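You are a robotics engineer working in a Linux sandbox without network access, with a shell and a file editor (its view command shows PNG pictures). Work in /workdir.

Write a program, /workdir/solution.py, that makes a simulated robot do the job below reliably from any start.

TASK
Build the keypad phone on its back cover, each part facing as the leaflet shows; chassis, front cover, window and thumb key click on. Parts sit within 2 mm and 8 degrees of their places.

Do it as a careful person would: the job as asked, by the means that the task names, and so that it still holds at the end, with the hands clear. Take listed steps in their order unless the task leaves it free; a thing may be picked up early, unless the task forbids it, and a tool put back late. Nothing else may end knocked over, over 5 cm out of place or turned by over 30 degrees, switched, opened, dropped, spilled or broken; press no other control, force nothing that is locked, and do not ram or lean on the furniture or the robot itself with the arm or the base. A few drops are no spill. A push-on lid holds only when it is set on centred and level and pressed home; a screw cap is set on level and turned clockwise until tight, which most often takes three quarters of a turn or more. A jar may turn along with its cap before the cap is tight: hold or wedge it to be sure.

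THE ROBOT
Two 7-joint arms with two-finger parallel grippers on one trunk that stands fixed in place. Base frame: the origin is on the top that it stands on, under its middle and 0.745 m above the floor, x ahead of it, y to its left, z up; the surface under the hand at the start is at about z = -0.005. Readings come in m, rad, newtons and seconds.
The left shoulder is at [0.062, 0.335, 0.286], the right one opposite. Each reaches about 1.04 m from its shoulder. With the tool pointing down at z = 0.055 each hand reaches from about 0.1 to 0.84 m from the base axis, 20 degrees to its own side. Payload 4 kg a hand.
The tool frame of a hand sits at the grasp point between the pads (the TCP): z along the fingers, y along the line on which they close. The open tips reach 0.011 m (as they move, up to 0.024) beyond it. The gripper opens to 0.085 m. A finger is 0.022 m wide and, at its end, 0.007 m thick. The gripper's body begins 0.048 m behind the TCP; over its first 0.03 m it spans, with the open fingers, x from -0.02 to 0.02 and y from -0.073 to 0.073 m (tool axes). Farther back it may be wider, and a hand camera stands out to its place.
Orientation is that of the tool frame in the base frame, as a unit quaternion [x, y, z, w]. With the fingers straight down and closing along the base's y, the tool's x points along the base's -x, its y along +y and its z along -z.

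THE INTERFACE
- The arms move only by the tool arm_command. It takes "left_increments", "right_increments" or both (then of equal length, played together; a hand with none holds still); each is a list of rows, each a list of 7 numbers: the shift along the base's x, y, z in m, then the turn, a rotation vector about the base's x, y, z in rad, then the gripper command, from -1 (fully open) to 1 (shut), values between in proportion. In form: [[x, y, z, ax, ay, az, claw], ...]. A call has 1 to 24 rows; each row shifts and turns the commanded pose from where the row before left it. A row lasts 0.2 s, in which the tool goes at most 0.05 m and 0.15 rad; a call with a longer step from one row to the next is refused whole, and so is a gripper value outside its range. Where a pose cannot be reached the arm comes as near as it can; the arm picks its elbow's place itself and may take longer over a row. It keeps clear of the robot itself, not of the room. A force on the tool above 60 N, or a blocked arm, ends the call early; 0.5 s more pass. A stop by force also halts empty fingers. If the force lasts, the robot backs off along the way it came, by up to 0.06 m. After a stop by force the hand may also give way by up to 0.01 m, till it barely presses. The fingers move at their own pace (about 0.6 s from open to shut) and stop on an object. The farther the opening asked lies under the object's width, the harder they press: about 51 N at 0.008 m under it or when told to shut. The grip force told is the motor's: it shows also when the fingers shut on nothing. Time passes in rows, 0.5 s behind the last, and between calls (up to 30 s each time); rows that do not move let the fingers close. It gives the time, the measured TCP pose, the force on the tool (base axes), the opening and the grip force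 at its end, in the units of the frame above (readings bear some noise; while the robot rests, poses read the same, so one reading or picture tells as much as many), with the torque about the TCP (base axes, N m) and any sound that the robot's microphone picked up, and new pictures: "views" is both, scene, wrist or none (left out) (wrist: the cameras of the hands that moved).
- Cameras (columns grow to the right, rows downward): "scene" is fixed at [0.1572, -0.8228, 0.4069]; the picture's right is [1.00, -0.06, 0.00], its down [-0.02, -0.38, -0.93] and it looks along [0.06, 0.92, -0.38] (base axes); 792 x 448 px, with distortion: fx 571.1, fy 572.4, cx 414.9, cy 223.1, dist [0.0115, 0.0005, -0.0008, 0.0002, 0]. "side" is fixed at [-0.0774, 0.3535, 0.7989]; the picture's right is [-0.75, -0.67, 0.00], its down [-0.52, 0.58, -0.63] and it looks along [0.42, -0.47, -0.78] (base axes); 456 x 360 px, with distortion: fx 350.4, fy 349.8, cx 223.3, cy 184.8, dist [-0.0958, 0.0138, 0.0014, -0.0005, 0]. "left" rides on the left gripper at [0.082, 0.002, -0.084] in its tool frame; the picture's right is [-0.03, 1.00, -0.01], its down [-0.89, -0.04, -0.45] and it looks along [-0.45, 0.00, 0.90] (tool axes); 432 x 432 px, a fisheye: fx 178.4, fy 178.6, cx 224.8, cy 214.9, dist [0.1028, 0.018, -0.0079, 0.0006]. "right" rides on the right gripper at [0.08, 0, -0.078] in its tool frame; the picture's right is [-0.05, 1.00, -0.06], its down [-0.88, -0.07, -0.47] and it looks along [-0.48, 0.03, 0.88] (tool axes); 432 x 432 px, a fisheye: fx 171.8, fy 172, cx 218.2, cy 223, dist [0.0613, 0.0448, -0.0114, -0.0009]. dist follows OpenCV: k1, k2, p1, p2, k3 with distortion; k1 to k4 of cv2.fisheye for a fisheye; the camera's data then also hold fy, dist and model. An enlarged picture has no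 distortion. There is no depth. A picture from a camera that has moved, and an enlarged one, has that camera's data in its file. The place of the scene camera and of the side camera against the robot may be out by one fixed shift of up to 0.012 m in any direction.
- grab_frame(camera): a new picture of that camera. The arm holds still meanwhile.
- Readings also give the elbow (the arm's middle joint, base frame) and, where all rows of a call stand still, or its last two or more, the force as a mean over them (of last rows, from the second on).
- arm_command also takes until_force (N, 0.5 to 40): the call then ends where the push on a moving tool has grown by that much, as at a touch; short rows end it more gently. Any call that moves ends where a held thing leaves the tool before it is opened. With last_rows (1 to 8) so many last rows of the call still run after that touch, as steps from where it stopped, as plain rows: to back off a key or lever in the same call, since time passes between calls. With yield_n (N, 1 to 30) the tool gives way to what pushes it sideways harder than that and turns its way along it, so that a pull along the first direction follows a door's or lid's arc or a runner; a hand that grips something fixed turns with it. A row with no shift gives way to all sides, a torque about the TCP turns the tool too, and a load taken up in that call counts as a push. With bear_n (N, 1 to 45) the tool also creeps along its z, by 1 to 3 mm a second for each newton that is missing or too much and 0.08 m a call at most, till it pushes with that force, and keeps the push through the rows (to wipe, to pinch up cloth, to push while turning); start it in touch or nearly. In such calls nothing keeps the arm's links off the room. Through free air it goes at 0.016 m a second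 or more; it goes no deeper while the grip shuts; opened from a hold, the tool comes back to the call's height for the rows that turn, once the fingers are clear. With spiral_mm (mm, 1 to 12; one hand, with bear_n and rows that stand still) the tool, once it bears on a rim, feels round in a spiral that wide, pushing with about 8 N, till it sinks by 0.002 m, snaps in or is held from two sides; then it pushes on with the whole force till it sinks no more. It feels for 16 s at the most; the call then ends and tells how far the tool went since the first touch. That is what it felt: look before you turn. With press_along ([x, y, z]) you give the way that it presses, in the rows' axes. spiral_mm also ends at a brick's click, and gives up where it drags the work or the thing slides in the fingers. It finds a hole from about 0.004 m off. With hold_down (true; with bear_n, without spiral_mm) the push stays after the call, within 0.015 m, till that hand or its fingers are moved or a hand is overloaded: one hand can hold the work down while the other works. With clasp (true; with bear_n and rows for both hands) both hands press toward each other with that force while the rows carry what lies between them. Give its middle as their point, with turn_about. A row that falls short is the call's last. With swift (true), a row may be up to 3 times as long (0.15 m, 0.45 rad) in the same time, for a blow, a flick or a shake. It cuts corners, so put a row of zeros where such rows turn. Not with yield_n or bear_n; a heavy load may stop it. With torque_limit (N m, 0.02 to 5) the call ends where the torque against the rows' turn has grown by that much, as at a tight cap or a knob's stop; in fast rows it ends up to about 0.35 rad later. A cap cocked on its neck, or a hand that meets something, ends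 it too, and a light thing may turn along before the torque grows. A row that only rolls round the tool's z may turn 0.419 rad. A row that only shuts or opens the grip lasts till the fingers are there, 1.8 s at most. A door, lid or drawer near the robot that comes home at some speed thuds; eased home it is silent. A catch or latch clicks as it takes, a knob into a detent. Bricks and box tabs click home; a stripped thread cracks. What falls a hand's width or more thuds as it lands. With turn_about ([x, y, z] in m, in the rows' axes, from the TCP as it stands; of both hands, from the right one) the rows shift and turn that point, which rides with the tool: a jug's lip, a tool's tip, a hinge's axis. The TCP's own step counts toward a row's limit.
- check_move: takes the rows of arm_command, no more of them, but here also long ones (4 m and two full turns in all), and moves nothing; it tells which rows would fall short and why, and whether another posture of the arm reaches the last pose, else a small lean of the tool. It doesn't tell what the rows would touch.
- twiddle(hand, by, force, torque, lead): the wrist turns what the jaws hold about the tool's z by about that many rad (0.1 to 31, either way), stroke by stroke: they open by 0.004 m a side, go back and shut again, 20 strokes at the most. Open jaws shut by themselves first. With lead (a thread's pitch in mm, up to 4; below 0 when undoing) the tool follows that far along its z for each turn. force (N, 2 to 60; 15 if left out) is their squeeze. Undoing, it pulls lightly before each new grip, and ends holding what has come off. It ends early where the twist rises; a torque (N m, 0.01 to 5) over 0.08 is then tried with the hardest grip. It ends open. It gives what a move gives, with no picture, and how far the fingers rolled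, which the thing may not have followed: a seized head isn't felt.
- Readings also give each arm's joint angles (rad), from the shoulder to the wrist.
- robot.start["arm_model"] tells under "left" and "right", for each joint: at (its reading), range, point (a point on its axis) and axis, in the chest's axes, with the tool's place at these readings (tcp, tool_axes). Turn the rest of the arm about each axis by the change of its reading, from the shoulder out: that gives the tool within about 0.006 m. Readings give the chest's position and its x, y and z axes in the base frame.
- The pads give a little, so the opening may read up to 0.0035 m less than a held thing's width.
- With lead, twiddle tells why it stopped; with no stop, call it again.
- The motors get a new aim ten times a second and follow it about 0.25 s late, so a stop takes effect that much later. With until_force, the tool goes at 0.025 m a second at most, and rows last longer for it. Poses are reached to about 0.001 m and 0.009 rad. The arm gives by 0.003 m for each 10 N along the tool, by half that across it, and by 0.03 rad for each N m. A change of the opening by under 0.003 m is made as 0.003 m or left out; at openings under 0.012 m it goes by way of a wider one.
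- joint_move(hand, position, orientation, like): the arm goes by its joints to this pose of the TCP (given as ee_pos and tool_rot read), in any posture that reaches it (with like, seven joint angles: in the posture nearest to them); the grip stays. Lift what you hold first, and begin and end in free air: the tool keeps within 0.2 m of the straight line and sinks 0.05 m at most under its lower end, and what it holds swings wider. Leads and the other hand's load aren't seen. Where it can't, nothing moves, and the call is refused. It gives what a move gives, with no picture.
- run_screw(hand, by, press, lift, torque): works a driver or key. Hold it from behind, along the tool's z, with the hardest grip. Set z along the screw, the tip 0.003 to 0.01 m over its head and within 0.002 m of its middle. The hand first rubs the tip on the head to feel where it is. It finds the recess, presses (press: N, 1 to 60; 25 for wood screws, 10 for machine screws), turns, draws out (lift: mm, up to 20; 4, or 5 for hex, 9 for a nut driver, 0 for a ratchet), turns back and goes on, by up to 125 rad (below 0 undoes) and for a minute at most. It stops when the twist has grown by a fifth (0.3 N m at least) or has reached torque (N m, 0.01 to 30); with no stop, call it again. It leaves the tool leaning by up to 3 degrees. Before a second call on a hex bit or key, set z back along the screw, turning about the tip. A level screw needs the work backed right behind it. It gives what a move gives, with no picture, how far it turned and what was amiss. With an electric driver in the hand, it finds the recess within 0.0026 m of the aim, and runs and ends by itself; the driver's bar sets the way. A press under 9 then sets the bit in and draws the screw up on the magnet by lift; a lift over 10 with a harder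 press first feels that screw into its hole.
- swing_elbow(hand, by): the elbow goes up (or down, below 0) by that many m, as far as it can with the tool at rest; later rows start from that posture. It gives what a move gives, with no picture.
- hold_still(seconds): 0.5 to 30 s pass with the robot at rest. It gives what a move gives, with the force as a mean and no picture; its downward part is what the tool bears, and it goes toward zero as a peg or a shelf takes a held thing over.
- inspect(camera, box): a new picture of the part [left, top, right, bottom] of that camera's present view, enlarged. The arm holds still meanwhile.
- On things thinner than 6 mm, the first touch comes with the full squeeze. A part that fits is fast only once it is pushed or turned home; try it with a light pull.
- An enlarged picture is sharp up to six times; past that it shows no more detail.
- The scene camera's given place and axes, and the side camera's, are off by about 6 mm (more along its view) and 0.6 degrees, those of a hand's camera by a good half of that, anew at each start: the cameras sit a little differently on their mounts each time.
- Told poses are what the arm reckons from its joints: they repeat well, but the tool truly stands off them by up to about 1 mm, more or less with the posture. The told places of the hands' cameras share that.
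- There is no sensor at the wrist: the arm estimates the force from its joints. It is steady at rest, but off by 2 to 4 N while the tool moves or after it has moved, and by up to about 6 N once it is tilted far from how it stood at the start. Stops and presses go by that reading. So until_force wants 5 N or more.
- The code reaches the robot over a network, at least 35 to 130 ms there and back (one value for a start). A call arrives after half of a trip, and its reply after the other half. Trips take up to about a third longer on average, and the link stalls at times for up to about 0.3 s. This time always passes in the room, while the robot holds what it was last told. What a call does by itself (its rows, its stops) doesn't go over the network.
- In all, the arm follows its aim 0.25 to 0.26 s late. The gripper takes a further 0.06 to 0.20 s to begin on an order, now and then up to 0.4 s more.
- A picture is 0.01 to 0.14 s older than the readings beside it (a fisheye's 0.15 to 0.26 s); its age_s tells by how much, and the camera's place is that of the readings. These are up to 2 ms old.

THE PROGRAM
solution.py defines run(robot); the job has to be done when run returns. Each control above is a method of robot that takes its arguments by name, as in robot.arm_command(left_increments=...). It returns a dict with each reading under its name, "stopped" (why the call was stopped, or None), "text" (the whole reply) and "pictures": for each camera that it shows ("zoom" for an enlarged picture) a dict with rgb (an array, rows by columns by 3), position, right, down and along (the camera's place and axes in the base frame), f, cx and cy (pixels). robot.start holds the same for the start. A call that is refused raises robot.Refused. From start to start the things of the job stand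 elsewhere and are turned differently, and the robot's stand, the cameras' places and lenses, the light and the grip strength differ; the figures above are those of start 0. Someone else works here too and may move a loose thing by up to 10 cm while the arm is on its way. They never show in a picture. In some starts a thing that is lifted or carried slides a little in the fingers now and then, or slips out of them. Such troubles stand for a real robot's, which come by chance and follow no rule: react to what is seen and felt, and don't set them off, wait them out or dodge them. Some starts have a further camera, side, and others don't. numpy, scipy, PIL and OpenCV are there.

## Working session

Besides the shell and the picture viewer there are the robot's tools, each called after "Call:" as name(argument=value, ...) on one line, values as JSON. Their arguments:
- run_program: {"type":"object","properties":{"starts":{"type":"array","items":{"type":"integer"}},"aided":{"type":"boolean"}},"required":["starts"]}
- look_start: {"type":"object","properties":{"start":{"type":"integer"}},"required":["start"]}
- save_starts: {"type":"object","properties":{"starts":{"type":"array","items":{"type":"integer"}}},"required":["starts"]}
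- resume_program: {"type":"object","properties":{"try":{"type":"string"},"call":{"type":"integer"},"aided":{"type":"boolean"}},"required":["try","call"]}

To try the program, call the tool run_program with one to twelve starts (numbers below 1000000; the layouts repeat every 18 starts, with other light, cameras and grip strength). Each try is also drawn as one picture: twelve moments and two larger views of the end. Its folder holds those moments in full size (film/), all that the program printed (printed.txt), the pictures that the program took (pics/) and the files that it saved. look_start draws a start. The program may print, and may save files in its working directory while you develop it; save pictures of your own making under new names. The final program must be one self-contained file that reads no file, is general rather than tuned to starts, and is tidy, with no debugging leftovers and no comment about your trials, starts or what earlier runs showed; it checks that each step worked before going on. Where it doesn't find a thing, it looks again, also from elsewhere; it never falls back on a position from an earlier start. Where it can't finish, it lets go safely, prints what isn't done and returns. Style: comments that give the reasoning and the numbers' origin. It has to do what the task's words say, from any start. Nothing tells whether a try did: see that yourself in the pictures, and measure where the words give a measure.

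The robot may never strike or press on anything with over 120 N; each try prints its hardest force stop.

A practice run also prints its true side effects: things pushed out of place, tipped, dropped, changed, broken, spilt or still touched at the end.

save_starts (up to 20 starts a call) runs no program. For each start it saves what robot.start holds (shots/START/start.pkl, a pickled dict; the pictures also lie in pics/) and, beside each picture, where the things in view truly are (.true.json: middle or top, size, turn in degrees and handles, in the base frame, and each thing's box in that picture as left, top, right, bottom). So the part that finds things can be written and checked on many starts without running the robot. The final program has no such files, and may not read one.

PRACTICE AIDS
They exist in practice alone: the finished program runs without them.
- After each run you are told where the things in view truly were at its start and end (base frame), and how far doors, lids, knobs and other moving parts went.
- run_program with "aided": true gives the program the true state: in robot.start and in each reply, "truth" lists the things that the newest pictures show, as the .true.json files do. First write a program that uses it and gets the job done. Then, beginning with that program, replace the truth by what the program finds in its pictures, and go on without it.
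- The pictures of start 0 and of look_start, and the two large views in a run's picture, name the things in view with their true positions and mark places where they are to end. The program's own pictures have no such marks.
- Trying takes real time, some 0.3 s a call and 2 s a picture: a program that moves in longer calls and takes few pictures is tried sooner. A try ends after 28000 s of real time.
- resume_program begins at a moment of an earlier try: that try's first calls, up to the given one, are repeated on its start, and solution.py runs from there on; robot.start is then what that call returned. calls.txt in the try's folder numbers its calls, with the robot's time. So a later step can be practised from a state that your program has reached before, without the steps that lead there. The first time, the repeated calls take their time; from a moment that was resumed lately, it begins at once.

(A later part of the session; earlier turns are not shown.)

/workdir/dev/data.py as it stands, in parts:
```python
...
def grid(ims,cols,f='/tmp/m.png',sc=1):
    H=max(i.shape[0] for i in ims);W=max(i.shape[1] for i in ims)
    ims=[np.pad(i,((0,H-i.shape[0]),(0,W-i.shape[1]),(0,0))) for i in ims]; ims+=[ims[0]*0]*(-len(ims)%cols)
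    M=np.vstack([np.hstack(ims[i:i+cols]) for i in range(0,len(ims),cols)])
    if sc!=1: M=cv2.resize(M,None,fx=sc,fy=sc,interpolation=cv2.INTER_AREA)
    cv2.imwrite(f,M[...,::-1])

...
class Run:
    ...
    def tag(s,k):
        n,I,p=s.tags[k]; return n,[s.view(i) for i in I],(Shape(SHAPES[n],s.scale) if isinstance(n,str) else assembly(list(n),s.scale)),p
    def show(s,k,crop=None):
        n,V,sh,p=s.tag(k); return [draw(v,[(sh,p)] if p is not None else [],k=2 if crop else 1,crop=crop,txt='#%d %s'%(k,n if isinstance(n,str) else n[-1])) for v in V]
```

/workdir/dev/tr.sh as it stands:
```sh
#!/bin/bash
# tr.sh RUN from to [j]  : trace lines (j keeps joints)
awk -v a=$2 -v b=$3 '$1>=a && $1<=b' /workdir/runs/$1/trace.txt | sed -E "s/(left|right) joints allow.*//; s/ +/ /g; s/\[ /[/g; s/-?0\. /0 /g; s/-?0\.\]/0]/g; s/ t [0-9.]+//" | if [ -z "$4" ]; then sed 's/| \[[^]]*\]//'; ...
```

Call:
run_program(starts=[28,29,31,32,33,34,35,20,23,25])

```text
start 28: the program ran to its end; ended at 1231 s after 959 calls; force stops 0; side effects: none; picture: runs/023_start28/film.png
truly, at the start (base frame, m): phone battery middle [0.325, 0.071, 0.01], turned -98.0 degrees; loudspeaker middle [0.266, 0.12, 0.002], turned -71.0 degrees; camera module middle [0.351, 0.198, 0.009], turned -96.0 degrees; buzzer motor middle [0.321, -0.134, 0.009], turned -95.0 degrees; earpiece middle [0.316, -0.189, 0.009], turned -95.0 degrees; main board middle [0.2, -0.138, 0.009], turned -88.0 degrees; screen module middle [0.314, -0.248, 0.008], turned -79.0 degrees; keypad middle [0.25, -0.258, 0.004], turned -83.0 degrees; chassis middle [0.209, 0.078, 0.006], turned -112.0 degrees; front cover middle [0.234, 0.222, 0.004], turned 47.0 degrees; screen window middle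 [0.177, -0.275, 0.007], turned -103.0 degrees; thumb key middle [0.164, -0.211, 0.008], turned -93.0 degrees; keypad phone leaflet middle [0.509, -0.134, 0.118], turned -88.0 degrees; back cover middle [0.242, -0.028, 0.003], turned -95.0 degrees; green round plug middle [0.29, 0.413, 0.001], turned 175.0 degrees
truly, at the end (base frame, m): phone battery middle [0.219, -0.035, 0.011], turned -89.0 degrees; loudspeaker middle [0.287, 0.131, 0.009], turned 176.0 degrees; camera module middle [0.287, -0.031, 0.006], turned 174.0 degrees; buzzer motor middle [0.321, -0.134, 0.009], turned -95.0 degrees; earpiece middle [0.316, -0.189, 0.009], turned -95.0 degrees; main board middle [0.194, -0.129, 0.009], turned -95.0 degrees; screen module middle [0.314, -0.248, 0.008], turned -79.0 degrees; keypad middle [0.25, -0.258, 0.004], turned -83.0 degrees; chassis middle [0.21, 0.08, 0.006], turned -110.0 degrees; front cover middle [0.234, 0.222, 0.004], turned 47.0 degrees; screen window middle [0.177, -0.275, 0.007], turned -103.0 degrees; thumb key middle [0.168, -0.211, 0.008], turned -94.0 degrees
battery: it is not in its seat
battery: it is not in its seat
speaker: it has left its seat
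camera: it has left its seat
camera: it is not in its seat
camera: it has slid in the fingers
camera: it is not in its seat
camera: the fingers closed to 14.1 mm instead of 11.9
battery: it has left its seat
speaker: the fingers closed to 16.7 mm instead of 19.9
speaker: the fingers closed to 17.5 mm instead of 19.9
speaker: the fingers closed to 17.9 mm instead of 19.9
speaker: stopped in row 2 (left hand): the held thing left the tool; the commanded pose is now the measured one
speaker: the fingers closed to 15.6 mm instead of 19.9
speaker: the fingers closed to 17.1 mm instead of 19.9
speaker: stopped in row 3 (left hand): the held thing left the tool; the commanded pose is now the measured one
speaker: the fingers closed to 17.1 mm instead of 19.9
speaker: the fingers closed to 17.1 mm instead of 19.9
speaker: the fingers closed to 17.5 mm instead of 19.9
speaker: the fingers closed to 16.7 mm instead of 19.9
speaker: the fingers closed to 17.1 mm instead of 19.9
speaker: stopped in row 3 (left hand): the held thing left the tool; the commanded pose is now the measured one
speaker: the fingers closed to 17.1 mm instead of 19.9
Not fitted: speaker, battery, chassis, earpiece, buzzer, board, keypad, screen, front cover, window, thumb key

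start 29: the program ran to its end; ended at 1499 s after 1225 calls; force stops 0; side effects: none; picture: runs/023_start29/film.png
truly, at the start (base frame, m): phone battery middle [0.423, 0.14, 0.007], turned -94.0 degrees; loudspeaker middle [0.423, 0.238, -0.001], turned -82.0 degrees; camera module middle [0.431, 0.275, 0.006], turned -95.0 degrees; buzzer motor middle [0.345, -0.031, -0.002], turned -94.0 degrees; earpiece middle [0.373, -0.058, -0.002], turned -85.0 degrees; main board middle [0.299, -0.08, 0.005], turned -95.0 degrees; screen module middle [0.244, -0.234, 0.005], turned -74.0 degrees; keypad middle [0.317, -0.167, 0.007], turned -82.0 degrees; chassis middle [0.312, 0.156, 0.002], turned -94.0 degrees; front cover middle [0.337, 0.267, 0.001], turned -106.0 degrees; screen window middle [0.24, -0.151, 0.004], turned -103.0 degrees; thumb key middle [0.37, -0.181, -0.002], turned -127.0 degrees; keypad phone leaflet middle [0.56, -0.034, 0.122], turned -99.0 degrees; green round plug middle [0.368, 0.478, -0.003], turned 175.0 degrees; back cover middle [0.318, 0.038, -0.001], turned -95.0 degrees; blue small plug middle [0.305, 0.509, -0.005], turned -175.0 degrees
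truly, at the end (base frame, m): phone battery middle [0.287, 0.04, 0.007], turned -93.0 degrees; loudspeaker middle [0.334, 0.037, 0.004], turned -89.0 degrees; camera module middle [0.36, 0.036, 0.002], turned -93.0 degrees; buzzer motor middle [0.345, -0.031, -0.002], turned -94.0 degrees; earpiece middle [0.373, -0.058, -0.002], turned -85.0 degrees; main board middle [0.299, -0.08, 0.005], turned -95.0 degrees; screen module middle [0.244, -0.234, 0.005], turned -74.0 degrees; keypad middle [0.317, -0.167, 0.007], turned -82.0 degrees; chassis middle [0.312, 0.156, 0.002], turned -94.0 degrees; front cover middle [0.337, 0.267, 0.001], turned -106.0 degrees; screen window middle [0.24, -0.151, 0.004], turned -103.0 degrees; thumb key middle [0.37, -0.181, -0.002], turned -127.0 degrees
battery: it is not in its seat
battery: it is not in its seat
speaker: it has left its seat
camera: it has left its seat
camera: it is not in its seat
camera: the fingers closed to 15.2 mm instead of 12.5
camera: it has slid in the fingers
camera: it is not in its seat
camera: it is not in its seat
camera: stopped in row 1 (left hand): the held thing left the tool; the commanded pose is now the measured one
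camera: it has slid in the fingers
battery: it has left its seat
speaker: it is not in its seat
speaker: it has slid in the fingers
speaker: it is not in its seat
speaker: the fingers closed to 24.9 mm instead of 20.9
speaker: the fingers closed to 17.7 mm instead of 20.9
battery: it is not in its seat
battery: stopped in row 4 (left hand): the held thing left the tool; the commanded pose is now the measured one
battery: it is not in its seat
battery: it is not in its seat
battery: it is not in its seat
battery: it is not in its seat
battery: it is not in its seat
battery: it is not in its seat
battery: it is not in its seat
battery: it is not in its seat
battery: it is not in its seat
battery: it is not in its seat
battery: it is not in its seat
Not fitted: battery, chassis, earpiece, buzzer, board, keypad, screen, front cover, window, thumb key

start 31: the program ran to its end; ended at 1666 s after 1256 calls; force stops 0; side effects: none; picture: runs/023_start31/film.png
truly, at the start (base frame, m): phone battery middle [0.293, 0.098, 0.011], turned -91.0 degrees; loudspeaker middle [0.175, 0.18, 0.004], turned -67.0 degrees; camera module middle [0.314, 0.233, 0.011], turned -96.0 degrees; buzzer motor middle [0.264, -0.064, 0.003], turned -110.0 degrees; earpiece middle [0.253, -0.181, 0.003], turned -71.0 degrees; main board middle [0.159, -0.105, 0.01], turned -90.0 degrees; screen module middle [0.132, -0.25, 0.01], turned -93.0 degrees; keypad middle [0.209, -0.176, 0.012], turned -103.0 degrees; chassis middle [0.213, 0.309, 0.006], turned 146.0 degrees; front cover middle [0.176, 0.088, 0.006], turned -103.0 degrees; screen window middle [0.14, -0.177, 0.009], turned -88.0 degrees; thumb key middle [0.257, -0.252, 0.003], turned 4.0 degrees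; keypad phone leaflet middle [0.476, 0.02, 0.119], turned -90.0 degrees; back cover middle [0.203, 0.005, 0.004], turned -96.0 degrees
truly, at the end (base frame, m): phone battery middle [0.179, 0.006, 0.012], turned -100.0 degrees; loudspeaker middle [0.219, -0.022, 0.012], turned -79.0 degrees; camera module middle [0.246, 0.003, 0.006], turned 76.0 degrees; buzzer motor middle [0.264, -0.064, 0.003], turned -110.0 degrees; earpiece middle [0.253, -0.184, 0.003], turned -70.0 degrees; main board middle [0.159, -0.105, 0.01], turned -90.0 degrees; screen module middle [0.144, -0.252, 0.008], turned -99.0 degrees; keypad middle [0.209, -0.176, 0.012], turned -103.0 degrees; chassis middle [0.213, 0.309, 0.006], turned 146.0 degrees; front cover middle [0.176, 0.088, 0.006], turned -103.0 degrees; screen window middle [0.14, -0.177, 0.009], turned -88.0 degrees; thumb key middle [0.257, -0.252, 0.003], turned 4.0 degrees
camera: it has slid in the fingers
battery: it is not in its seat
battery: it is not in its seat
battery: it is not in its seat
battery: it is not in its seat
battery: it is not in its seat
battery: it is not in its seat
battery: it is not in its seat
battery: it is not in its seat
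battery: it is not in its seat
speaker: it has left its seat
camera: it has left its seat
camera: it has slid in the fingers
camera: it is not in its seat
camera: the fingers stand on something
camera: it has slid in the fingers
camera: it has slid in the fingers
camera: it is not in its seat
camera: stopped in row 5 (right hand): the force on the tool changed by as much as was asked; the commanded pose now lies on the row's line, as far along as the tool got
camera: the fingers closed to 13.9 mm instead of 12.1
camera: it is not in its seat
camera: it has been moved
camera: stopped in row 3 (left hand): the held thing left the tool; the commanded pose is now the measured one
Not fitted: camera, speaker, chassis, earpiece, buzzer, board, keypad, screen, front cover, window, thumb key

start 32: the program ran to its end; ended at 1003 s after 816 calls; force stops 0; side effects: none; picture: runs/023_start32/film.png
truly, at the start (base frame, m): phone battery middle [0.364, 0.088, 0.014], turned -95.0 degrees; loudspeaker middle [0.366, 0.174, 0.007], turned -82.0 degrees; camera module middle [0.366, 0.206, 0.014], turned -89.0 degrees; buzzer motor middle [0.372, -0.126, 0.014], turned -89.0 degrees; earpiece middle [0.373, -0.181, 0.014], turned -89.0 degrees; main board middle [0.256, -0.14, 0.013], turned -79.0 degrees; screen module middle [0.24, -0.22, 0.013], turned -101.0 degrees; keypad middle [0.308, -0.192, 0.014], turned -94.0 degrees; chassis middle [0.237, 0.228, 0.011], turned 83.0 degrees; front cover middle [0.281, 0.112, 0.009], turned 178.0 degrees; screen window middle [0.248, -0.281, 0.012], turned -91.0 degrees; thumb key middle [0.3, -0.271, 0.006], turned -87.0 degrees; keypad phone leaflet middle [0.533, 0.047, 0.13], turned -87.0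 degrees; back cover middle [0.283, -0.028, 0.008], turned -89.0 degrees; green round plug middle [0.288, 0.415, 0.005], turned -179.0 degrees; blue small plug middle [0.242, 0.398, 0.004], turned -131.0 degrees
truly, at the end (base frame, m): phone battery middle [0.257, -0.024, 0.012], turned -90.0 degrees; loudspeaker middle [0.304, -0.049, 0.016], turned -19.0 degrees; camera module middle [0.311, -0.112, 0.01], turned -25.0 degrees; buzzer motor middle [0.372, -0.126, 0.014], turned -89.0 degrees; earpiece middle [0.373, -0.181, 0.014], turned -89.0 degrees; main board middle [0.256, -0.14, 0.013], turned -78.0 degrees; screen module middle [0.24, -0.22, 0.013], turned -101.0 degrees; keypad middle [0.308, -0.192, 0.014], turned -94.0 degrees; chassis middle [0.237, 0.228, 0.011], turned 83.0 degrees; front cover middle [0.281, 0.112, 0.009], turned 178.0 degrees; screen window middle [0.248, -0.281, 0.012], turned -91.0 degrees; thumb key middle [0.3, -0.271, 0.006], turned -87.0 degrees
speaker: stopped in row 12 (left hand): the held thing left the tool; the commanded pose is now the measured one
battery: it is not in its seat
battery: it is not in its seat
battery: it is not in its seat
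battery: it is not in its seat
battery: it is not in its seat
battery: it has slid in the fingers
battery: it is not in its seat
battery: it is not in its seat
battery: it is not in its seat
battery: it is not in its seat
battery: it is not in its seat
battery: it is not in its seat
battery: it is not in its seat
battery: it is not in its seat
battery: it is not in its seat
battery: it is not in its seat
Not fitted: battery, chassis, earpiece, buzzer, board, keypad, screen, front cover, window, thumb key

start 33: the program ran to its end; ended at 785 s after 584 calls; force stops 0; side effects: none; picture: runs/023_start33/film.png
truly, at the start (base frame, m): phone battery middle [0.32, 0.138, 0.014], turned -86.0 degrees; loudspeaker middle [0.279, 0.205, 0.007], turned -85.0 degrees; camera module middle [0.33, 0.263, 0.014], turned -93.0 degrees; buzzer motor middle [0.313, -0.069, 0.014], turned -93.0 degrees; earpiece middle [0.31, -0.123, 0.014], turned -93.0 degrees; main board middle [0.198, -0.081, 0.013], turned -75.0 degrees; screen module middle [0.167, -0.148, 0.013], turned -84.0 degrees; keypad middle [0.252, -0.152, 0.015], turned -109.0 degrees; chassis middle [0.203, 0.279, 0.01], turned 84.0 degrees; front cover middle [0.213, 0.148, 0.009], turned 70.0 degrees; screen window middle [0.165, -0.215, 0.012], turned -103.0 degrees; thumb key middle [0.304, -0.21, 0.006], turned -26.0 degrees; keypad phone leaflet middle [0.516, 0.018, 0.126], turned -97.0 degrees; back cover middle [0.231, 0.035, 0.007], turned -93.0 degrees; green round plug middle [0.266, 0.476, 0.005], turned 177.0 degrees; blue small plug middle [0.223, 0.495, 0.004], turned 148.0 degrees
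truly, at the end (base frame, m): phone battery middle [0.206, 0.037, 0.009], turned -94.0 degrees; loudspeaker middle [0.25, 0.034, 0.009], turned -88.0 degrees; camera module middle [0.274, 0.032, 0.009], turned -94.0 degrees; buzzer motor middle [0.278, 0.045, 0.019], turned -10.0 degrees; earpiece middle [0.276, 0.023, 0.018], turned -94.0 degrees; main board middle [0.222, 0.036, 0.018], turned -94.0 degrees; screen module middle [0.245, 0.035, 0.021], turned -94.0 degrees; keypad middle [0.198, 0.038, 0.023], turned -93.0 degrees; chassis middle [0.23, 0.035, 0.015], turned -94.0 degrees; front cover middle [0.23, 0.035, 0.021], turned -93.0 degrees; screen window middle [0.245, 0.034, 0.026], turned -94.0 degrees; thumb key middle [0.21, 0.037, 0.027], turned -30.0 degrees
The phone is built.

start 34: the program ran to its end; ended at 907 s after 698 calls; force stops 0; side effects: none; picture: runs/023_start34/film.png
truly, at the start (base frame, m): phone battery middle [0.407, 0.091, 0.009], turned -80.0 degrees; loudspeaker middle [0.362, 0.209, 0.002], turned -100.0 degrees; camera module middle [0.412, 0.211, 0.009], turned -97.0 degrees; buzzer motor middle [0.372, -0.116, 0.008], turned -97.0 degrees; earpiece middle [0.365, -0.169, 0.008], turned -97.0 degrees; main board middle [0.233, -0.116, 0.008], turned -80.0 degrees; screen module middle [0.215, -0.186, 0.007], turned -94.0 degrees; keypad middle [0.293, -0.174, 0.009], turned -97.0 degrees; chassis middle [0.287, 0.293, 0.004], turned 139.0 degrees; front cover middle [0.292, 0.087, 0.004], turned 68.0 degrees; screen window middle [0.22, -0.254, 0.007], turned -103.0 degrees; thumb key middle [0.334, -0.242, 0.001], turned -150.0 degrees; keypad phone leaflet middle [0.554, 0.009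, 0.136], turned -96.0 degrees; green round plug middle [0.363, 0.43, 0.0], turned 173.0 degrees; blue small plug middle [0.295, 0.398, -0.001], turned 131.0 degrees; back cover middle [0.298, -0.008, 0.002], turned -97.0 degrees
truly, at the end (base frame, m): phone battery middle [0.275, 0.003, 0.007], turned -107.0 degrees; loudspeaker middle [0.315, -0.032, 0.01], turned -102.0 degrees; camera module middle [0.338, -0.034, 0.01], turned -96.0 degrees; buzzer motor middle [0.372, -0.116, 0.008], turned -97.0 degrees; earpiece middle [0.365, -0.169, 0.008], turned -97.0 degrees; main board middle [0.233, -0.116, 0.008], turned -80.0 degrees; screen module middle [0.215, -0.186, 0.007], turned -94.0 degrees; keypad middle [0.293, -0.174, 0.009], turned -97.0 degrees; chassis middle [0.287, 0.293, 0.004], turned 139.0 degrees; front cover middle [0.292, 0.087, 0.004], turned 68.0 degrees; screen window middle [0.22, -0.254, 0.007], turned -103.0 degrees; thumb key middle [0.334, -0.242, 0.001], turned -150.0 degrees
battery: it is not in its seat
battery: it is not in its seat
battery: it has been moved
battery: it has been moved
battery: it has been moved
battery: it has been moved
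battery: it has been moved
battery: the fingers stand on something
battery: it is not in its seat
battery: it has been moved
battery: it has been moved
battery: it has been moved
battery: it has been moved
battery: it has been moved
battery: it has been moved
battery: it has been moved
Not fitted: battery, chassis, earpiece, buzzer, board, keypad, screen, front cover, window, thumb key

start 35: the program ran to its end; ended at 760 s after 628 calls; force stops 0; side effects: none; picture: runs/023_start35/film.png
truly, at the start (base frame, m): phone battery middle [0.354, 0.13, 0.01], turned -86.0 degrees; loudspeaker middle [0.337, 0.181, 0.003], turned -91.0 degrees; camera module middle [0.331, -0.118, 0.01], turned -94.0 degrees; buzzer motor middle [0.354, 0.253, 0.01], turned -94.0 degrees; earpiece middle [0.334, -0.066, 0.01], turned -82.0 degrees; main board middle [0.233, -0.059, 0.009], turned -83.0 degrees; screen module middle [0.195, -0.13, 0.009], turned -92.0 degrees; keypad middle [0.323, -0.16, 0.01], turned -89.0 degrees; chassis middle [0.24, 0.298, 0.006], turned -57.0 degrees; front cover middle [0.258, 0.15, 0.005], turned 132.0 degrees; screen window middle [0.194, -0.203, 0.008], turned -96.0 degrees; thumb key middle [0.273, -0.221, 0.002], turned 103.0 degrees; keypad phone leaflet middle [0.535, 0.007, 0.125], turned -92.0 degrees; back cover middle [0.256, 0.035, 0.004], turned -94.0 degrees; green round plug middle [0.295, 0.476, 0.002], turned 176.0 degrees; blue small plug middle [0.223, 0.457, 0.0], turned -179.0 degrees
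truly, at the end (base frame, m): phone battery middle [0.224, -0.011, 0.004], turned -6.0 degrees; loudspeaker middle [0.275, 0.036, 0.009], turned -144.0 degrees; camera module middle [0.295, 0.017, 0.006], turned -96.0 degrees; buzzer motor middle [0.354, 0.253, 0.01], turned -94.0 degrees; earpiece middle [0.334, -0.066, 0.01], turned -82.0 degrees; main board middle [0.232, -0.06, 0.009], turned -83.0 degrees; screen module middle [0.195, -0.13, 0.009], turned -92.0 degrees; keypad middle [0.323, -0.16, 0.01], turned -89.0 degrees; chassis middle [0.24, 0.298, 0.006], turned -57.0 degrees; front cover middle [0.258, 0.15, 0.005], turned 132.0 degrees; screen window middle [0.194, -0.203, 0.008], turned -96.0 degrees; thumb key middle [0.273, -0.221, 0.002], turned 103.0 degrees
battery: it is not in its seat
battery: it is not in its seat
speaker: it has left its seat
camera: it has left its seat
battery: it has left its seat
speaker: the fingers closed to 15.9 mm instead of 19.1
speaker: the fingers closed to 16.4 mm instead of 19.1
speaker: stopped in row 3 (left hand): the held thing left the tool; the commanded pose is now the measured one
speaker: the fingers closed to 15.9 mm instead of 19.1
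speaker: the fingers closed to 15.9 mm instead of 19.1
speaker: the fingers closed to 22.4 mm instead of 19.1
speaker: the fingers closed to 16.8 mm instead of 19.1
speaker: stopped in row 4 (left hand): the held thing left the tool; the commanded pose is now the measured one
speaker: the fingers closed to 16.4 mm instead of 19.1
speaker: the fingers closed to 14.4 mm instead of 19.1
speaker: the fingers closed to 16.4 mm instead of 19.1
speaker: stopped in row 2 (left hand): the held thing left the tool; the commanded pose is now the measured one
speaker: it is not in its seat
speaker: the fingers closed to 16.4 mm instead of 19.1
speaker: the fingers stand on something
Not fitted: speaker, battery, chassis, earpiece, buzzer, board, keypad, screen, front cover, window, thumb key

start 20: the program ran to its end; ended at 1304 s after 1116 calls; force stops 0; side effects: none; picture: runs/023_start20/film.png
truly, at the start (base frame, m): phone battery middle [0.322, 0.18, 0.003], turned -111.0 degrees; loudspeaker middle [0.379, 0.153, 0.003], turned -97.0 degrees; camera module middle [0.388, 0.23, 0.01], turned -96.0 degrees; buzzer motor middle [0.355, -0.092, 0.009], turned -96.0 degrees; earpiece middle [0.35, -0.145, 0.009], turned -96.0 degrees; main board middle [0.249, -0.093, 0.009], turned -98.0 degrees; screen module middle [0.203, -0.157, 0.008], turned -118.0 degrees; keypad middle [0.289, -0.18, 0.011], turned -93.0 degrees; chassis middle [0.254, 0.319, 0.004], turned 127.0 degrees; front cover middle [0.294, 0.095, 0.005], turned -108.0 degrees; screen window middle [0.211, -0.227, 0.007], turned -101.0 degrees; thumb key middle [0.256, -0.215, 0.002], turned -24.0 degrees; keypad phone leaflet middle [0.521, -0.13, 0.125], turned -95.0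 degrees; back cover middle [0.281, 0.013, 0.003], turned -96.0 degrees; green round plug middle [0.338, 0.452, 0.001], turned 174.0 degrees
truly, at the end (base frame, m): phone battery middle [0.253, 0.004, 0.007], turned -84.0 degrees; loudspeaker middle [0.293, 0.013, 0.009], turned -179.0 degrees; buzzer motor middle [0.355, -0.092, 0.009], turned -96.0 degrees; earpiece middle [0.35, -0.145, 0.009], turned -96.0 degrees; main board middle [0.249, -0.093, 0.009], turned -98.0 degrees; screen module middle [0.203, -0.157, 0.008], turned -118.0 degrees; keypad middle [0.289, -0.18, 0.011], turned -93.0 degrees; chassis middle [0.278, 0.009, 0.016], turned -88.0 degrees; front cover middle [0.294, 0.095, 0.005], turned -108.0 degrees; screen window middle [0.211, -0.227, 0.007], turned -101.0 degrees; thumb key middle [0.256, -0.215, 0.002], turned -24.0 degrees
battery: it is not in its seat
battery: it is not in its seat
battery: it is not in its seat
speaker: it has left its seat
camera: it has left its seat
battery: it has left its seat
chassis: it is not in its seat
chassis: it is not in its seat
chassis: stopped in row 1 (right hand): the held thing left the tool; the commanded pose is now the measured one
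chassis: it is not in its seat
chassis: it is not in its seat
chassis: it is not in its seat
chassis: it is not in its seat
chassis: it is not in its seat
chassis: it is not in its seat
chassis: it is not in its seat
chassis: it is not in its seat
chassis: it is not in its seat
chassis: it is not in its seat
chassis: it is not in its seat
chassis: it is not in its seat
chassis: it is not in its seat
Not fitted: chassis, earpiece, buzzer, board, keypad, screen, front cover, window, thumb key

start 23: the program ran to its end; ended at 680 s after 550 calls; force stops 0; side effects: none; picture: runs/023_start23/film.png
truly, at the start (base frame, m): phone battery middle [0.356, 0.125, 0.01], turned -92.0 degrees; loudspeaker middle [0.358, 0.195, 0.01], turned -92.0 degrees; camera module middle [0.36, 0.255, 0.01], turned -92.0 degrees; buzzer motor middle [0.302, -0.084, 0.002], turned -95.0 degrees; earpiece middle [0.323, -0.134, 0.002], turned -110.0 degrees; main board middle [0.225, -0.075, 0.009], turned -99.0 degrees; screen module middle [0.187, -0.161, 0.008], turned -95.0 degrees; keypad middle [0.276, -0.164, 0.011], turned -92.0 degrees; chassis middle [0.238, 0.245, 0.006], turned 60.0 degrees; front cover middle [0.252, 0.122, 0.005], turned -69.0 degrees; screen window middle [0.188, -0.227, 0.008], turned -94.0 degrees; thumb key middle [0.322, -0.196, 0.002], turned 14.0 degrees; keypad phone leaflet middle [0.523, -0.091, 0.124], turned -90.0 degrees; back cover middle [0.264, 0.022, 0.003], turned -92.0 degrees; green round plug middle [0.291, 0.464, 0.001], turned 178.0 degrees; blue small plug middle [0.233, 0.489, -0.001], turned -154.0 degrees
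truly, at the end (base frame, m): phone battery middle [0.24, 0.024, 0.005], turned -93.0 degrees; loudspeaker middle [0.285, 0.022, 0.005], turned -95.0 degrees; camera module middle [0.309, 0.021, 0.005], turned -93.0 degrees; buzzer motor middle [0.312, 0.034, 0.014], turned 173.0 degrees; earpiece middle [0.311, 0.012, 0.014], turned -92.0 degrees; main board middle [0.256, 0.022, 0.014], turned -92.0 degrees; screen module middle [0.28, 0.022, 0.016], turned -92.0 degrees; keypad middle [0.232, 0.023, 0.019], turned -92.0 degrees; chassis middle [0.265, 0.023, 0.011], turned -92.0 degrees; front cover middle [0.265, 0.023, 0.017], turned -91.0 degrees; screen window middle [0.28, 0.022, 0.022], turned -91.0 degrees; thumb key middle [0.243, 0.022, 0.023], turned 12.0 degrees
The phone is built.

start 25: the program ran to its end; ended at 807 s after 671 calls; force stops 0; side effects: none; picture: runs/023_start25/film.png
truly, at the start (base frame, m): phone battery middle [0.374, 0.14, 0.01], turned -84.0 degrees; loudspeaker middle [0.336, 0.187, 0.003], turned -86.0 degrees; camera module middle [0.367, 0.201, 0.01], turned -93.0 degrees; buzzer motor middle [0.394, -0.052, 0.009], turned -84.0 degrees; earpiece middle [0.4, -0.103, 0.009], turned -84.0 degrees; main board middle [0.305, -0.063, 0.009], turned -77.0 degrees; screen module middle [0.269, -0.146, 0.008], turned -84.0 degrees; keypad middle [0.34, -0.181, 0.004], turned -89.0 degrees; chassis middle [0.276, 0.105, 0.006], turned -75.0 degrees; front cover middle [0.266, 0.256, 0.005], turned 152.0 degrees; screen window middle [0.283, -0.206, 0.007], turned -81.0 degrees; thumb key middle [0.364, -0.105, 0.002], turned -151.0 degrees; keypad phone leaflet middle [0.542, 0.069, 0.125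], turned -85.0 degrees; back cover middle [0.302, 0.033, 0.003], turned -84.0 degrees; green round plug middle [0.267, 0.475, 0.001], turned -174.0 degrees; wiring chart middle [0.535, 0.722, 0.22], turned -84.0 degrees
truly, at the end (base frame, m): phone battery middle [0.279, 0.032, 0.009], turned -83.0 degrees; loudspeaker middle [0.323, 0.018, 0.01], turned -69.0 degrees; camera module middle [0.345, 0.024, 0.01], turned -76.0 degrees; buzzer motor middle [0.394, -0.052, 0.009], turned -84.0 degrees; earpiece middle [0.4, -0.103, 0.009], turned -84.0 degrees; main board middle [0.305, -0.063, 0.009], turned -77.0 degrees; screen module middle [0.269, -0.146, 0.008], turned -84.0 degrees; keypad middle [0.34, -0.181, 0.004], turned -89.0 degrees; chassis middle [0.276, 0.105, 0.006], turned -75.0 degrees; front cover middle [0.266, 0.256, 0.005], turned 152.0 degrees; screen window middle [0.283, -0.206, 0.007], turned -81.0 degrees; thumb key middle [0.364, -0.105, 0.002], turned -151.0 degrees
battery: it is not in its seat
battery: it is not in its seat
battery: it is not in its seat
battery: it is not in its seat
battery: it is not in its seat
battery: it is not in its seat
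battery: it is not in its seat
battery: it is not in its seat
battery: it is not in its seat
battery: it is not in its seat
battery: it is not in its seat
battery: it is not in its seat
Not fitted: battery, chassis, earpiece, buzzer, board, keypad, screen, front cover, window, thumb key
```

```bash
cd /workdir; for s in 28 34 35 33; do echo "--- $s"; awk '/^== battery/{n++} n==1' runs/023_start$s/log.txt | head -22 | cut -c1-190 | grep -v "^  spot"; done
```

```text
--- 28
== battery t=280 @145
 look battery [324.96  69.6    3.11] 0.54 [324.2  71.3   5.9   0.   -0.  -97.5] #12
 grasp 0.0 seat room 4 hold [ 0.    0.   25.25] yaw,lean [-7.53  0.02]
  there 0.73 [0.3 0.3 0.  0.  0.  0. ] #13
  grip 35.7 of 35.8 [ 0.5 -0.5  0.  -0.3  0.1 -0.1] [-0.1 -1.7  3.2] @159
  held 0.46 [ 0.  -0.1  0.   0.   0.   0. ] slid 0.44 2.0 [-0.3  0.  -0.7 -0.  -3.   0. ]
  phone 0.77 [-0.2  0.2 -0.   0.   0.   0. ] #15
  held 0.54 [ 0.   0.   0.   0.  -0.   0.1] slid 0.53 0.1 [-0.1  0.   0.2  0.   0.   0.1]
  lower [-0.06 -0.08 -0.28] behind 4.9 [-1.7  1.5 14.9] gap 35.7 @172
  look phone 0.08 [ 1.  -1.1 -0.  -0.   0.  -1. ] #17
   off battery 0.04 [-0.5 -1.6 -0.1 -0.1  0.4  1.1] 0
   off speaker 0.02 [ 0.5 -1.  -1.3  0.3  0.2  0. ] 0
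   off camera 0.02 [ 0.1  0.1 -0.4 -0.  -0.1  0.3] 0
TROUBLE battery it is not in its seat @182
--- 34
== battery t=296 @150
 look battery [408.66  90.15   3.34] 0.54 [406.2  91.8   6.    0.    0.  -80.5] #12
 grasp 0.1 seat room 4 hold [ 0.    0.   25.27] yaw,lean [9.47 0.03]
  there 0.71 [-0.1 -0.1 -0.  -0.  -0.   0. ] #13
  grip 35.2 of 35.4 [-0.3 -0.1  0.6  0.   0.2 -0.1] [-1.2 -0.2  1. ] @162
  held 0.54 [-0.2 -0.1 -0.   0.   0.1 -0. ] slid 0.33 0.7 [-1.3  0.1  1.9  0.  -0.3  0.1]
  phone 0.79 [-0.   0.1  0.   0.   0.   0. ] #15
  held 0.56 [-0.  0.  0.  0. -0.  0.] slid 0.56 0.1 [-0.1  0.   0.1  0.  -0.3  0. ]
  lower [ 0.38 -0.37 -0.11] behind 4.5 [-3.3  0.8 13.3] gap 35.2 @175
  look phone 0.09 [ 0.4  0.6  0.1 -0.   0.   1. ] #17
   off battery 0.13 [ 0.5 -0.6  1.9  1.2 -0.9 -0.9] 0
   off speaker 0.01 [-0.7 -0.2 -0.1  0.1 -0.1  0. ] 0
   off camera 0.05 [ 0.2 -0.4  0.6  0.  -0.1 -0.5] 0
TROUBLE battery it is not in its seat @185
--- 35
== battery t=276 @147
 look battery [355.35 132.07   4.28] 0.78 [354.2 129.5   7.1   0.   -0.  -86.4] #12
 grasp 0.0 seat room 4 hold [-0.    0.   25.31] yaw,lean [3.63 0.02]
  there 0.84 [ 0.2 -0.  -0.  -0.  -0.  -0. ] #13
  grip 34.4 of 34.4 [-0.4  0.2 -0.4 -0.2 -0.3  0.2] [ 0.3 -1.6  2.1] @159
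  held 0.37 [-0.2 -0.  -0.1  0.   0.1 -0. ] slid 0.39 1.5 [-0.4 -0.  -0.8  0.  -2.5 -0. ]
  phone 0.76 [-0.   0.1  0.  -0.  -0.  -0. ] #15
  held 0.52 [ 0. -0.  0.  0. -0. -0.] slid 0.52 0.2 [-0.  -0.  -0.   0.  -0.3 -0. ]
  lower [ 0.5  -0.51 -0.25] behind 4.7 [-1.4 -0.3 13.6] gap 34.4 @172
  look phone 0.10 [-0.  -0.8 -0.1 -0.   0.  -0.2] #17
   off battery 0.07 [-0.3  0.4  0.5  0.3 -0.2  1.3] 0
   off speaker 0.01 [ 0.4  0.5  0.4 -0.1 -0.3 -0. ] 0
   off camera 0.08 [-0.  -0.1 -0.2  0.1  0.3  0.3] 0
TROUBLE battery it is not in its seat @182
--- 33
== battery t=309 @165
 look battery [321.75 142.06   8.43] 0.57 [319.7 138.6  10.9   0.   -0.  -86.4] #13
 grasp 0.0 seat room 4 hold [-0.   -0.   25.26] yaw,lean [3.64 0.08]
   servo 2 [-0.   -0.63  0.  ] [ 0. -0. -0.] [ 0.13  0.68 -0.19] [ 1.02  0.81 -0.08  1.5   0.07  0.84  2.09]
   servo 3 [-0.   -0.63  0.  ] [ 0. -0. -0.] [-0.07 -0.82 -0.09] [ 1.03  0.81 -0.05  1.5   0.05  0.84  2.11]
  there 0.65 [-0.1 -0.2  0.   0.  -0.  -0. ] #14
  grip 35.6 of 35.7 [ 0.6 -0.9  0.3  0.1  0.3 -0. ] [ 0.5 -1.1  0.7] @181
  held 0.46 [-0.2 -0.  -0.   0.   0.  -0. ] slid 0.50 0.4 [-0.3 -0.  -0.1  0.  -0.6 -0. ]
  phone 0.60 [ 0.   0.1  0.  -0.  -0.   0. ] #16
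   servo 2 [-0.   -0.61  0.  ] [-0. -0.  0.] [ 0.19 -0.23 -0.42] [ 1.18  0.63 -0.01  2.03  0.02  0.48  1.84]
  held 0.60 [ 0. -0. -0.  0. -0. -0.] slid 0.43 0.7 [-0.8  0.2  1.6  0.  -0.1  0. ]
  lower [0.19 0.17 0.18] behind 3.6 [ 3.5 -2.7  8.9] gap 35.6 @196
  look phone 0.62 [-0.1 -0.2 -0.   0.  -0.1  1.6] #18
   off battery 0.64 [-0.1  0.2  0.1  0.2  0.2  0.2] [0.33 0.22]
   off speaker 0.61 [-0.1  0.1 -0.   2.4 -0.  -0. ] [0.21 0.4 ]
   off camera 0.60 [ 0.  -0.1  0.4  0.1 -0.2 -0.1] [0.12 0.38]
== chassis t=351 @206
 look chassis [203.46 278.94   8.43] 0.76 [202.  279.5   3.4  -0.1  -0.1  84.3] #19
 grasp 0.6 seat room 4 hold [ 0.   -0.   22.92] yaw,lean [174.33   0.15]
  there 0.82 [-0.4 -1.1 -0.   0.  -0.  -0. ] #20
  grip 51.5 of 51.6 [ 0.1 -0.2 -0.2  0.2  0.3  0.1] [ 2.9 -0.6 -0.9] @220
  held 0.67 [ 0.1 -0.1  0.1 -0.  -0.3 -0.1] slid 0.70 0.4 [ 0.1 -0.1 -0.  -0.  -0.8 -0.1]
```

```bash
cd /workdir && dev/tr.sh 023_start28 169 177 | cut -c1-150; dev/tr.sh 023_start35 170 176 | cut -c1-150; dev/tr.sh 023_start33 195 200 | cut -c1-150; cat > dev/_a.py <<'E'
from data import *
ims=[]
for r in ['023_start28','023_start35','023_start34']:
    R=Run(r); ims+=[R.tag(15)[1][0].rgb]*(r=='023_start28')+R.show(17)[:1]
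grid(ims,4,sc=.85)
E
dev/py dev/_a.py
```

```text
169 arm l 2 [0 0 -2.] [0 0 0] 32.8 -> [215.3 -24.1 27.4] [0.9 -1.3 2. ] 35.7 15.6  
170 arm l 2 [0 0 -2.] [0 0 0] 32.8 -> [215.6 -24.7 25.9] [-0.3 -1.2 5. ] 35.7 15.7  
171 arm l 2 [0 0 -2.] [0 0 0] 32.8 -> [215.6 -24.8 25.8] [-0.9 0 8.9] 35.7 15.3  
172 arm l 2 [0 0 -2.] [0 0 0] 32.8 -> [215.6 -24.9 25.7] [-1.7 1.5 14.9] 35.7 22.2  
173 arm l 3 [0 0 4.] [0 0 0] 32.8 -> [215.6 -24.9 25.7] [-0.6 -0.5 5.8] 35.7 22.3  
174 arm l 4 [0 0 0] [0 0 0] 39.8 -> [215.6 -24.6 25.2] [0.1 -1.9 2.7] 39.9 0.0  
175 arm l 4 [0 0 16.] [0 0 0] 39.8 -> [215.3 -24.3 41.1] [-0.2 -1.5 -1.7] 39.9 0.0  
176 arm l 1 [0 0 23.3] [0 0 0] 39.8 -> [215.5 -24.9 64.3] [0.3 -0.3 -0.7] 39.9 0.0  
170 arm l 2 [0 0 -2.] [0 0 0] 31.4 -> [232.6 35.3 27.9] [-1.4 -1.3 3.8] 34.4 15.5  
171 arm l 2 [0 0 -2.] [0 0 0] 31.4 -> [232.9 35. 27.7] [-1.4 -0.9 7.3] 34.4 16.2  
172 arm l 2 [0 0 -2.] [0 0 0] 31.4 -> [232.9 35.2 27.4] [-1.4 -0.3 13.6] 34.4 16.0  
173 arm l 3 [0 0 4.] [0 0 0] 31.4 -> [232.6 35.7 27.5] [-1.2 -1.4 3.1] 34.4 15.9  
174 arm l 4 [0 0 0] [0 0 0] 38.4 -> [232.6 35.8 26.6] [-0.9 -0.1 0.6] 38.8 0.1  
175 arm l 4 [0 0 16.] [0 0 0] 38.4 -> [232.1 35.8 42.6] [-0.4 -1.1 0.6] 38.8 0.1  
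176 arm l 1 [0 0 22.6] [0 0 0] 38.4 -> [231.9 35.9 65.4] [0.3 -1.3 0.1] 38.8 0.0  
195 arm r 2 [0 0 -2.] [0 0 0] 32.7 -> [204.9 37.4 30.7] [2.7 -2.3 5.4] 35.6 31.7  
196 arm r 2 [0 0 -2.] [0 0 0] 32.7 -> [204.8 37.4 30.6] [3.5 -2.7 8.9] 35.6 32.3  
197 arm r 3 [0 0 3.] [0 0 0] 32.7 -> [204.7 37.4 30.7] [2.1 -2.7 5.4] 35.6 32.2  
198 arm r 4 [0 0 0] [0 0 0] 39.7 -> [204.5 37.4 30.5] [2.3 -2.3 4.7] 39.9 0.0  
199 arm r 4 [0 0 16.] [0 0 0] 39.7 -> [204.7 36.8 46.1] [1.7 -1. 1.6] 39.9 0.0  
200 arm r 1 [0 0 23.4] [0 0 0] 39.7 -> [204.4 36.6 69.5] [0.3 0.1 -0.2] 39.9 0.1  
```

View /tmp/m.png

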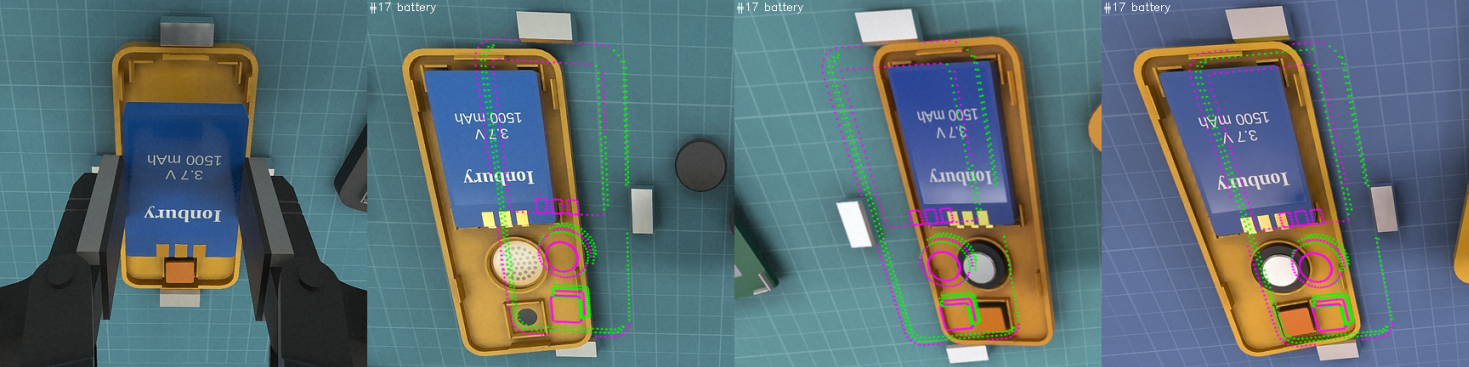

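```bash
cd /workdir; grep -n -A9 "^== speaker" runs/023_start28/log.txt | grep -E "look sp|telltale|grasp|grip|TROUBLE|aside" | sed -n 5,30p | cut -c1-140
```

```text
163- look speaker [228.7   28.1    3.11] 0.79 [ 227.1   28.1    5.6 -180.     0.    -0. ] #58
164- telltale 0.01
165- grasp -10.0 turn room 4 hold [ 4.08  0.   18.87] yaw,lean [60. 30.]
167-  grip 19.8 of 19.9 [ 0.8  0.3 -1.3 -0.1  0.1  0.1] [-1.  -2.4  8.4] @478
168- aside [288.17 108.26  19.08] -94.82336463288833 [ 1.57  1.23  0.69  1.57 -0.09  1.35 -2.4 ]
172- look speaker [290.37 131.19   3.11] 0.15 [ 286.   129.3    7.2 -143.4   -1.2  -32.9] #60
193- look speaker [347.02 199.89   3.11] 0.11 [363.8 230.4  13.9  -1.2  -0.3  -0. ] #63
218- look speaker [ 26.45 286.94   3.11] 0.26 [ 20.2 289.2   4.  167.6  -0.1  -3.9] #68
240- look speaker [ 163.26 -198.96    3.11] 0.39 [ 163.5 -209.4    2.4    2.1    4.9    0. ] #72
241- telltale 0.63
242- grasp 5.4 seat room 4 hold [-4.    0.   24.43] yaw,lean [-0.08  5.34]
245-TROUBLE speaker stopped in row 2 (left hand): the held thing left the tool; the commanded pose is now the measured one @682
247- look speaker [303.01 -28.97   3.11] 0.15 [305.8 -32.8 -11.    0.   -0.   -0. ] #74
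268- look speaker [ 321.92 -133.69    3.11] 0.09 [ 361.7 -166.5   -6.8    0.     0.    -0. ] #78
289- look speaker [179.38 -18.45   3.11] 0.19 [184.  -21.9  -7.9  -0.6 -51.6  -0.1] #82
311- look speaker [ 169.3  -213.87    3.11] 0.38 [ 166.1 -213.9    1.9    0.7    4.9    0. ] #86
312- telltale 0.67
313- grasp 5.0 seat room 4 hold [-7.12  0.   24.6 ] yaw,lean [44.9  13.52]
315-  grip 17.1 of 19.9 [ 0.8 -1.4 -2.8 -0.3 -0.2  0.3] [ 1.5  3.3 11.6] @853
316-TROUBLE speaker the fingers closed to 17.1 mm instead of 19.9 @854
318- look speaker [ 166.35 -213.92    3.11] 0.38 [ 166.1 -214.     2.2    0.3    5.     0. ] #88
319- telltale 0.66
320- grasp 5.4 seat room 4 hold [-7.29  0.   24.73] yaw,lean [44.9  23.66]
322-  grip 17.1 of 19.9 [ 1.7 -0.9 -2.6 -0.2 -0.2  0.2] [ 1.9  2.6 12.5] @870
323-TROUBLE speaker the fingers closed to 17.1 mm instead of 19.9 @871
325- look speaker [ 166.4  -214.03    3.11] 0.37 [ 166.  -213.8    2.6    2.2    4.8   -0. ] #90
```

```bash
cd /workdir && sed -n 168,176p runs/023_start28/log.txt | cut -c1-150; grep -A9 "^== speaker" runs/023_start35/log.txt | grep -E "look sp|telltale|grasp|aside" | sed -n 4,12p | cut -c1-130; cat > dev/_a.py <<'E'
from data import *
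R=Run('023_start28'); ims=R.show(60)+R.show(72)[:1]+R.show(68)[:1]
grid(ims,4,sc=.8)
E
dev/py dev/_a.py
```

```text
 aside [288.17 108.26  19.08] -94.82336463288833 [ 1.57  1.23  0.69  1.57 -0.09  1.35 -2.4 ]
  lower [0.33 1.14 1.72] behind 3.0 [ 0.7 -1.5 10.8] gap 19.8 @486
== speaker t=701 @489
ARM right
 look speaker [290.37 131.19   3.11] 0.15 [ 286.   129.3    7.2 -143.4   -1.2  -32.9] #60
mat [-104.82 -287.87  124.02  267.88]
  spot chassis 0.62 [209.  80.] 0.40 [176.  92.] 0.13 [ 100. -265.]
  spot front cover 0.36 [233. 222.] 0.17 [211. 242.] 0.12 [280. 223.]
  spot board 0.49 [ 194. -129.] 0.27 [ 146. -125.] 0.11 [ 222. -107.]
 look speaker [275.5   33.06   4.68] 0.75 [275.3  48.5   7.3  10.1   0.7  -0.2] #39
 look speaker [275.32  47.9   10.59] 0.76 [275.4  48.6   7.6  10.2   0.3  -0.3] #40
 telltale 0.90
 grasp 0.0 seat room 4 hold [ 0.   -0.   24.44] yaw,lean [-0.29 10.24]
 look speaker [275.4   48.     4.68] 0.77 [275.2  48.8   7.4  10.7  -0.2  -0. ] #42
 telltale 0.89
 grasp 0.4 seat room 4 hold [ 4.   -0.   24.44] yaw,lean [-15.26  10.72]
 look speaker [275.19  48.19   4.68] 0.74 [275.9  47.8   6.8  10.6  -1.3  -0.1] #44
 telltale 0.87
```

View /tmp/m.png

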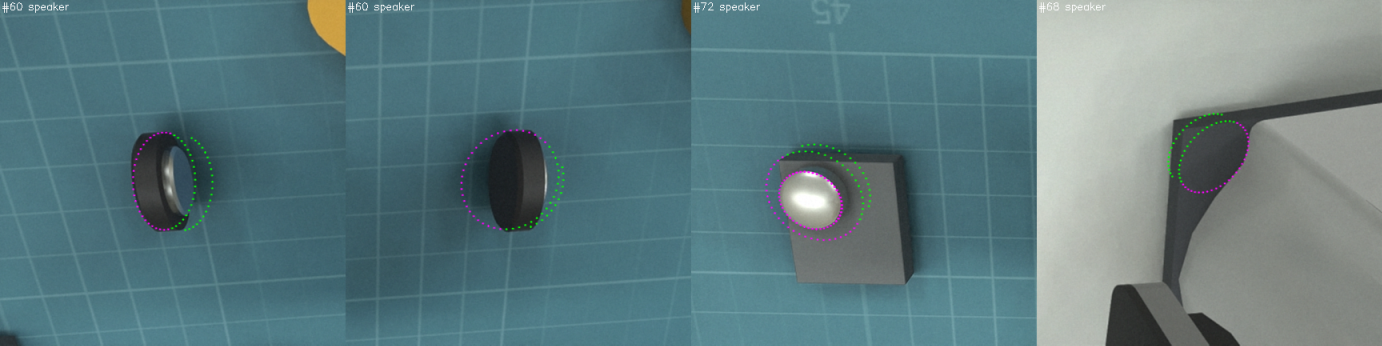

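```bash
cd /workdir && cat > dev/scores.py <<'E'
import glob,re,collections,sys
S=collections.defaultdict(list); T=collections.defaultdict(list)
for f in sorted(glob.glob('/workdir/runs/0*/log.txt')):
    if int(f.split('/')[3][:3])<int(sys.argv[1]): continue
    last=None
    for l in open(f):
        m=re.match(r' look ([a-z ]+) \[.*?\] (\d\.\d\d)',l)
        if m: last=(m[1],float(m[2]))
        m=re.match(r'  there ([\d.]+)',l)
        if m: th=float(m[1])
        if l.startswith('  lower') and last: S[last[0]].append(last[1]); T[last[0]].append(th); last=None
for k,v in S.items(): print(k,len(v),sorted(v)[:6],'med',sorted(v)[len(v)//2],'there',sorted(T[k])[:4])
E
python3 dev/scores.py 17
```

```text
camera 48 [0.48, 0.5, 0.54, 0.55, 0.56, 0.57] med 0.63 there [0.51, 0.52, 0.58, 0.59]
speaker 32 [0.51, 0.55, 0.62, 0.64, 0.68, 0.68] med 0.79 there [0.37, 0.41, 0.44, 0.5]
battery 89 [0.5, 0.52, 0.52, 0.53, 0.53, 0.53] med 0.61 there [0.44, 0.52, 0.52, 0.53]
chassis 28 [0.66, 0.67, 0.68, 0.68, 0.68, 0.7] med 0.75 there [0.77, 0.79, 0.79, 0.8]
earpiece 16 [0.38, 0.44, 0.56, 0.61, 0.61, 0.65] med 0.69 there [0.62, 0.76, 0.79, 0.84]
buzzer 14 [0.51, 0.57, 0.57, 0.6, 0.62, 0.63] med 0.64 there [0.37, 0.38, 0.38, 0.39]
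board 14 [0.51, 0.51, 0.53, 0.53, 0.53, 0.54] med 0.57 there [0.77, 0.77, 0.81, 0.81]
keypad 13 [0.54, 0.61, 0.63, 0.66, 0.67, 0.68] med 0.69 there [0.71, 0.72, 0.72, 0.74]
screen 13 [0.45, 0.47, 0.5, 0.58, 0.59, 0.59] med 0.63 there [0.8, 0.81, 0.82, 0.82]
front cover 13 [0.29, 0.32, 0.34, 0.35, 0.36, 0.39] med 0.39 there [0.7, 0.7, 0.7, 0.71]
window 11 [0.58, 0.62, 0.64, 0.65, 0.65, 0.69] med 0.69 there [0.74, 0.74, 0.74, 0.76]
thumb key 13 [0.42, 0.45, 0.55, 0.57, 0.58, 0.6] med 0.62 there [0.59, 0.62, 0.63, 0.66]
```

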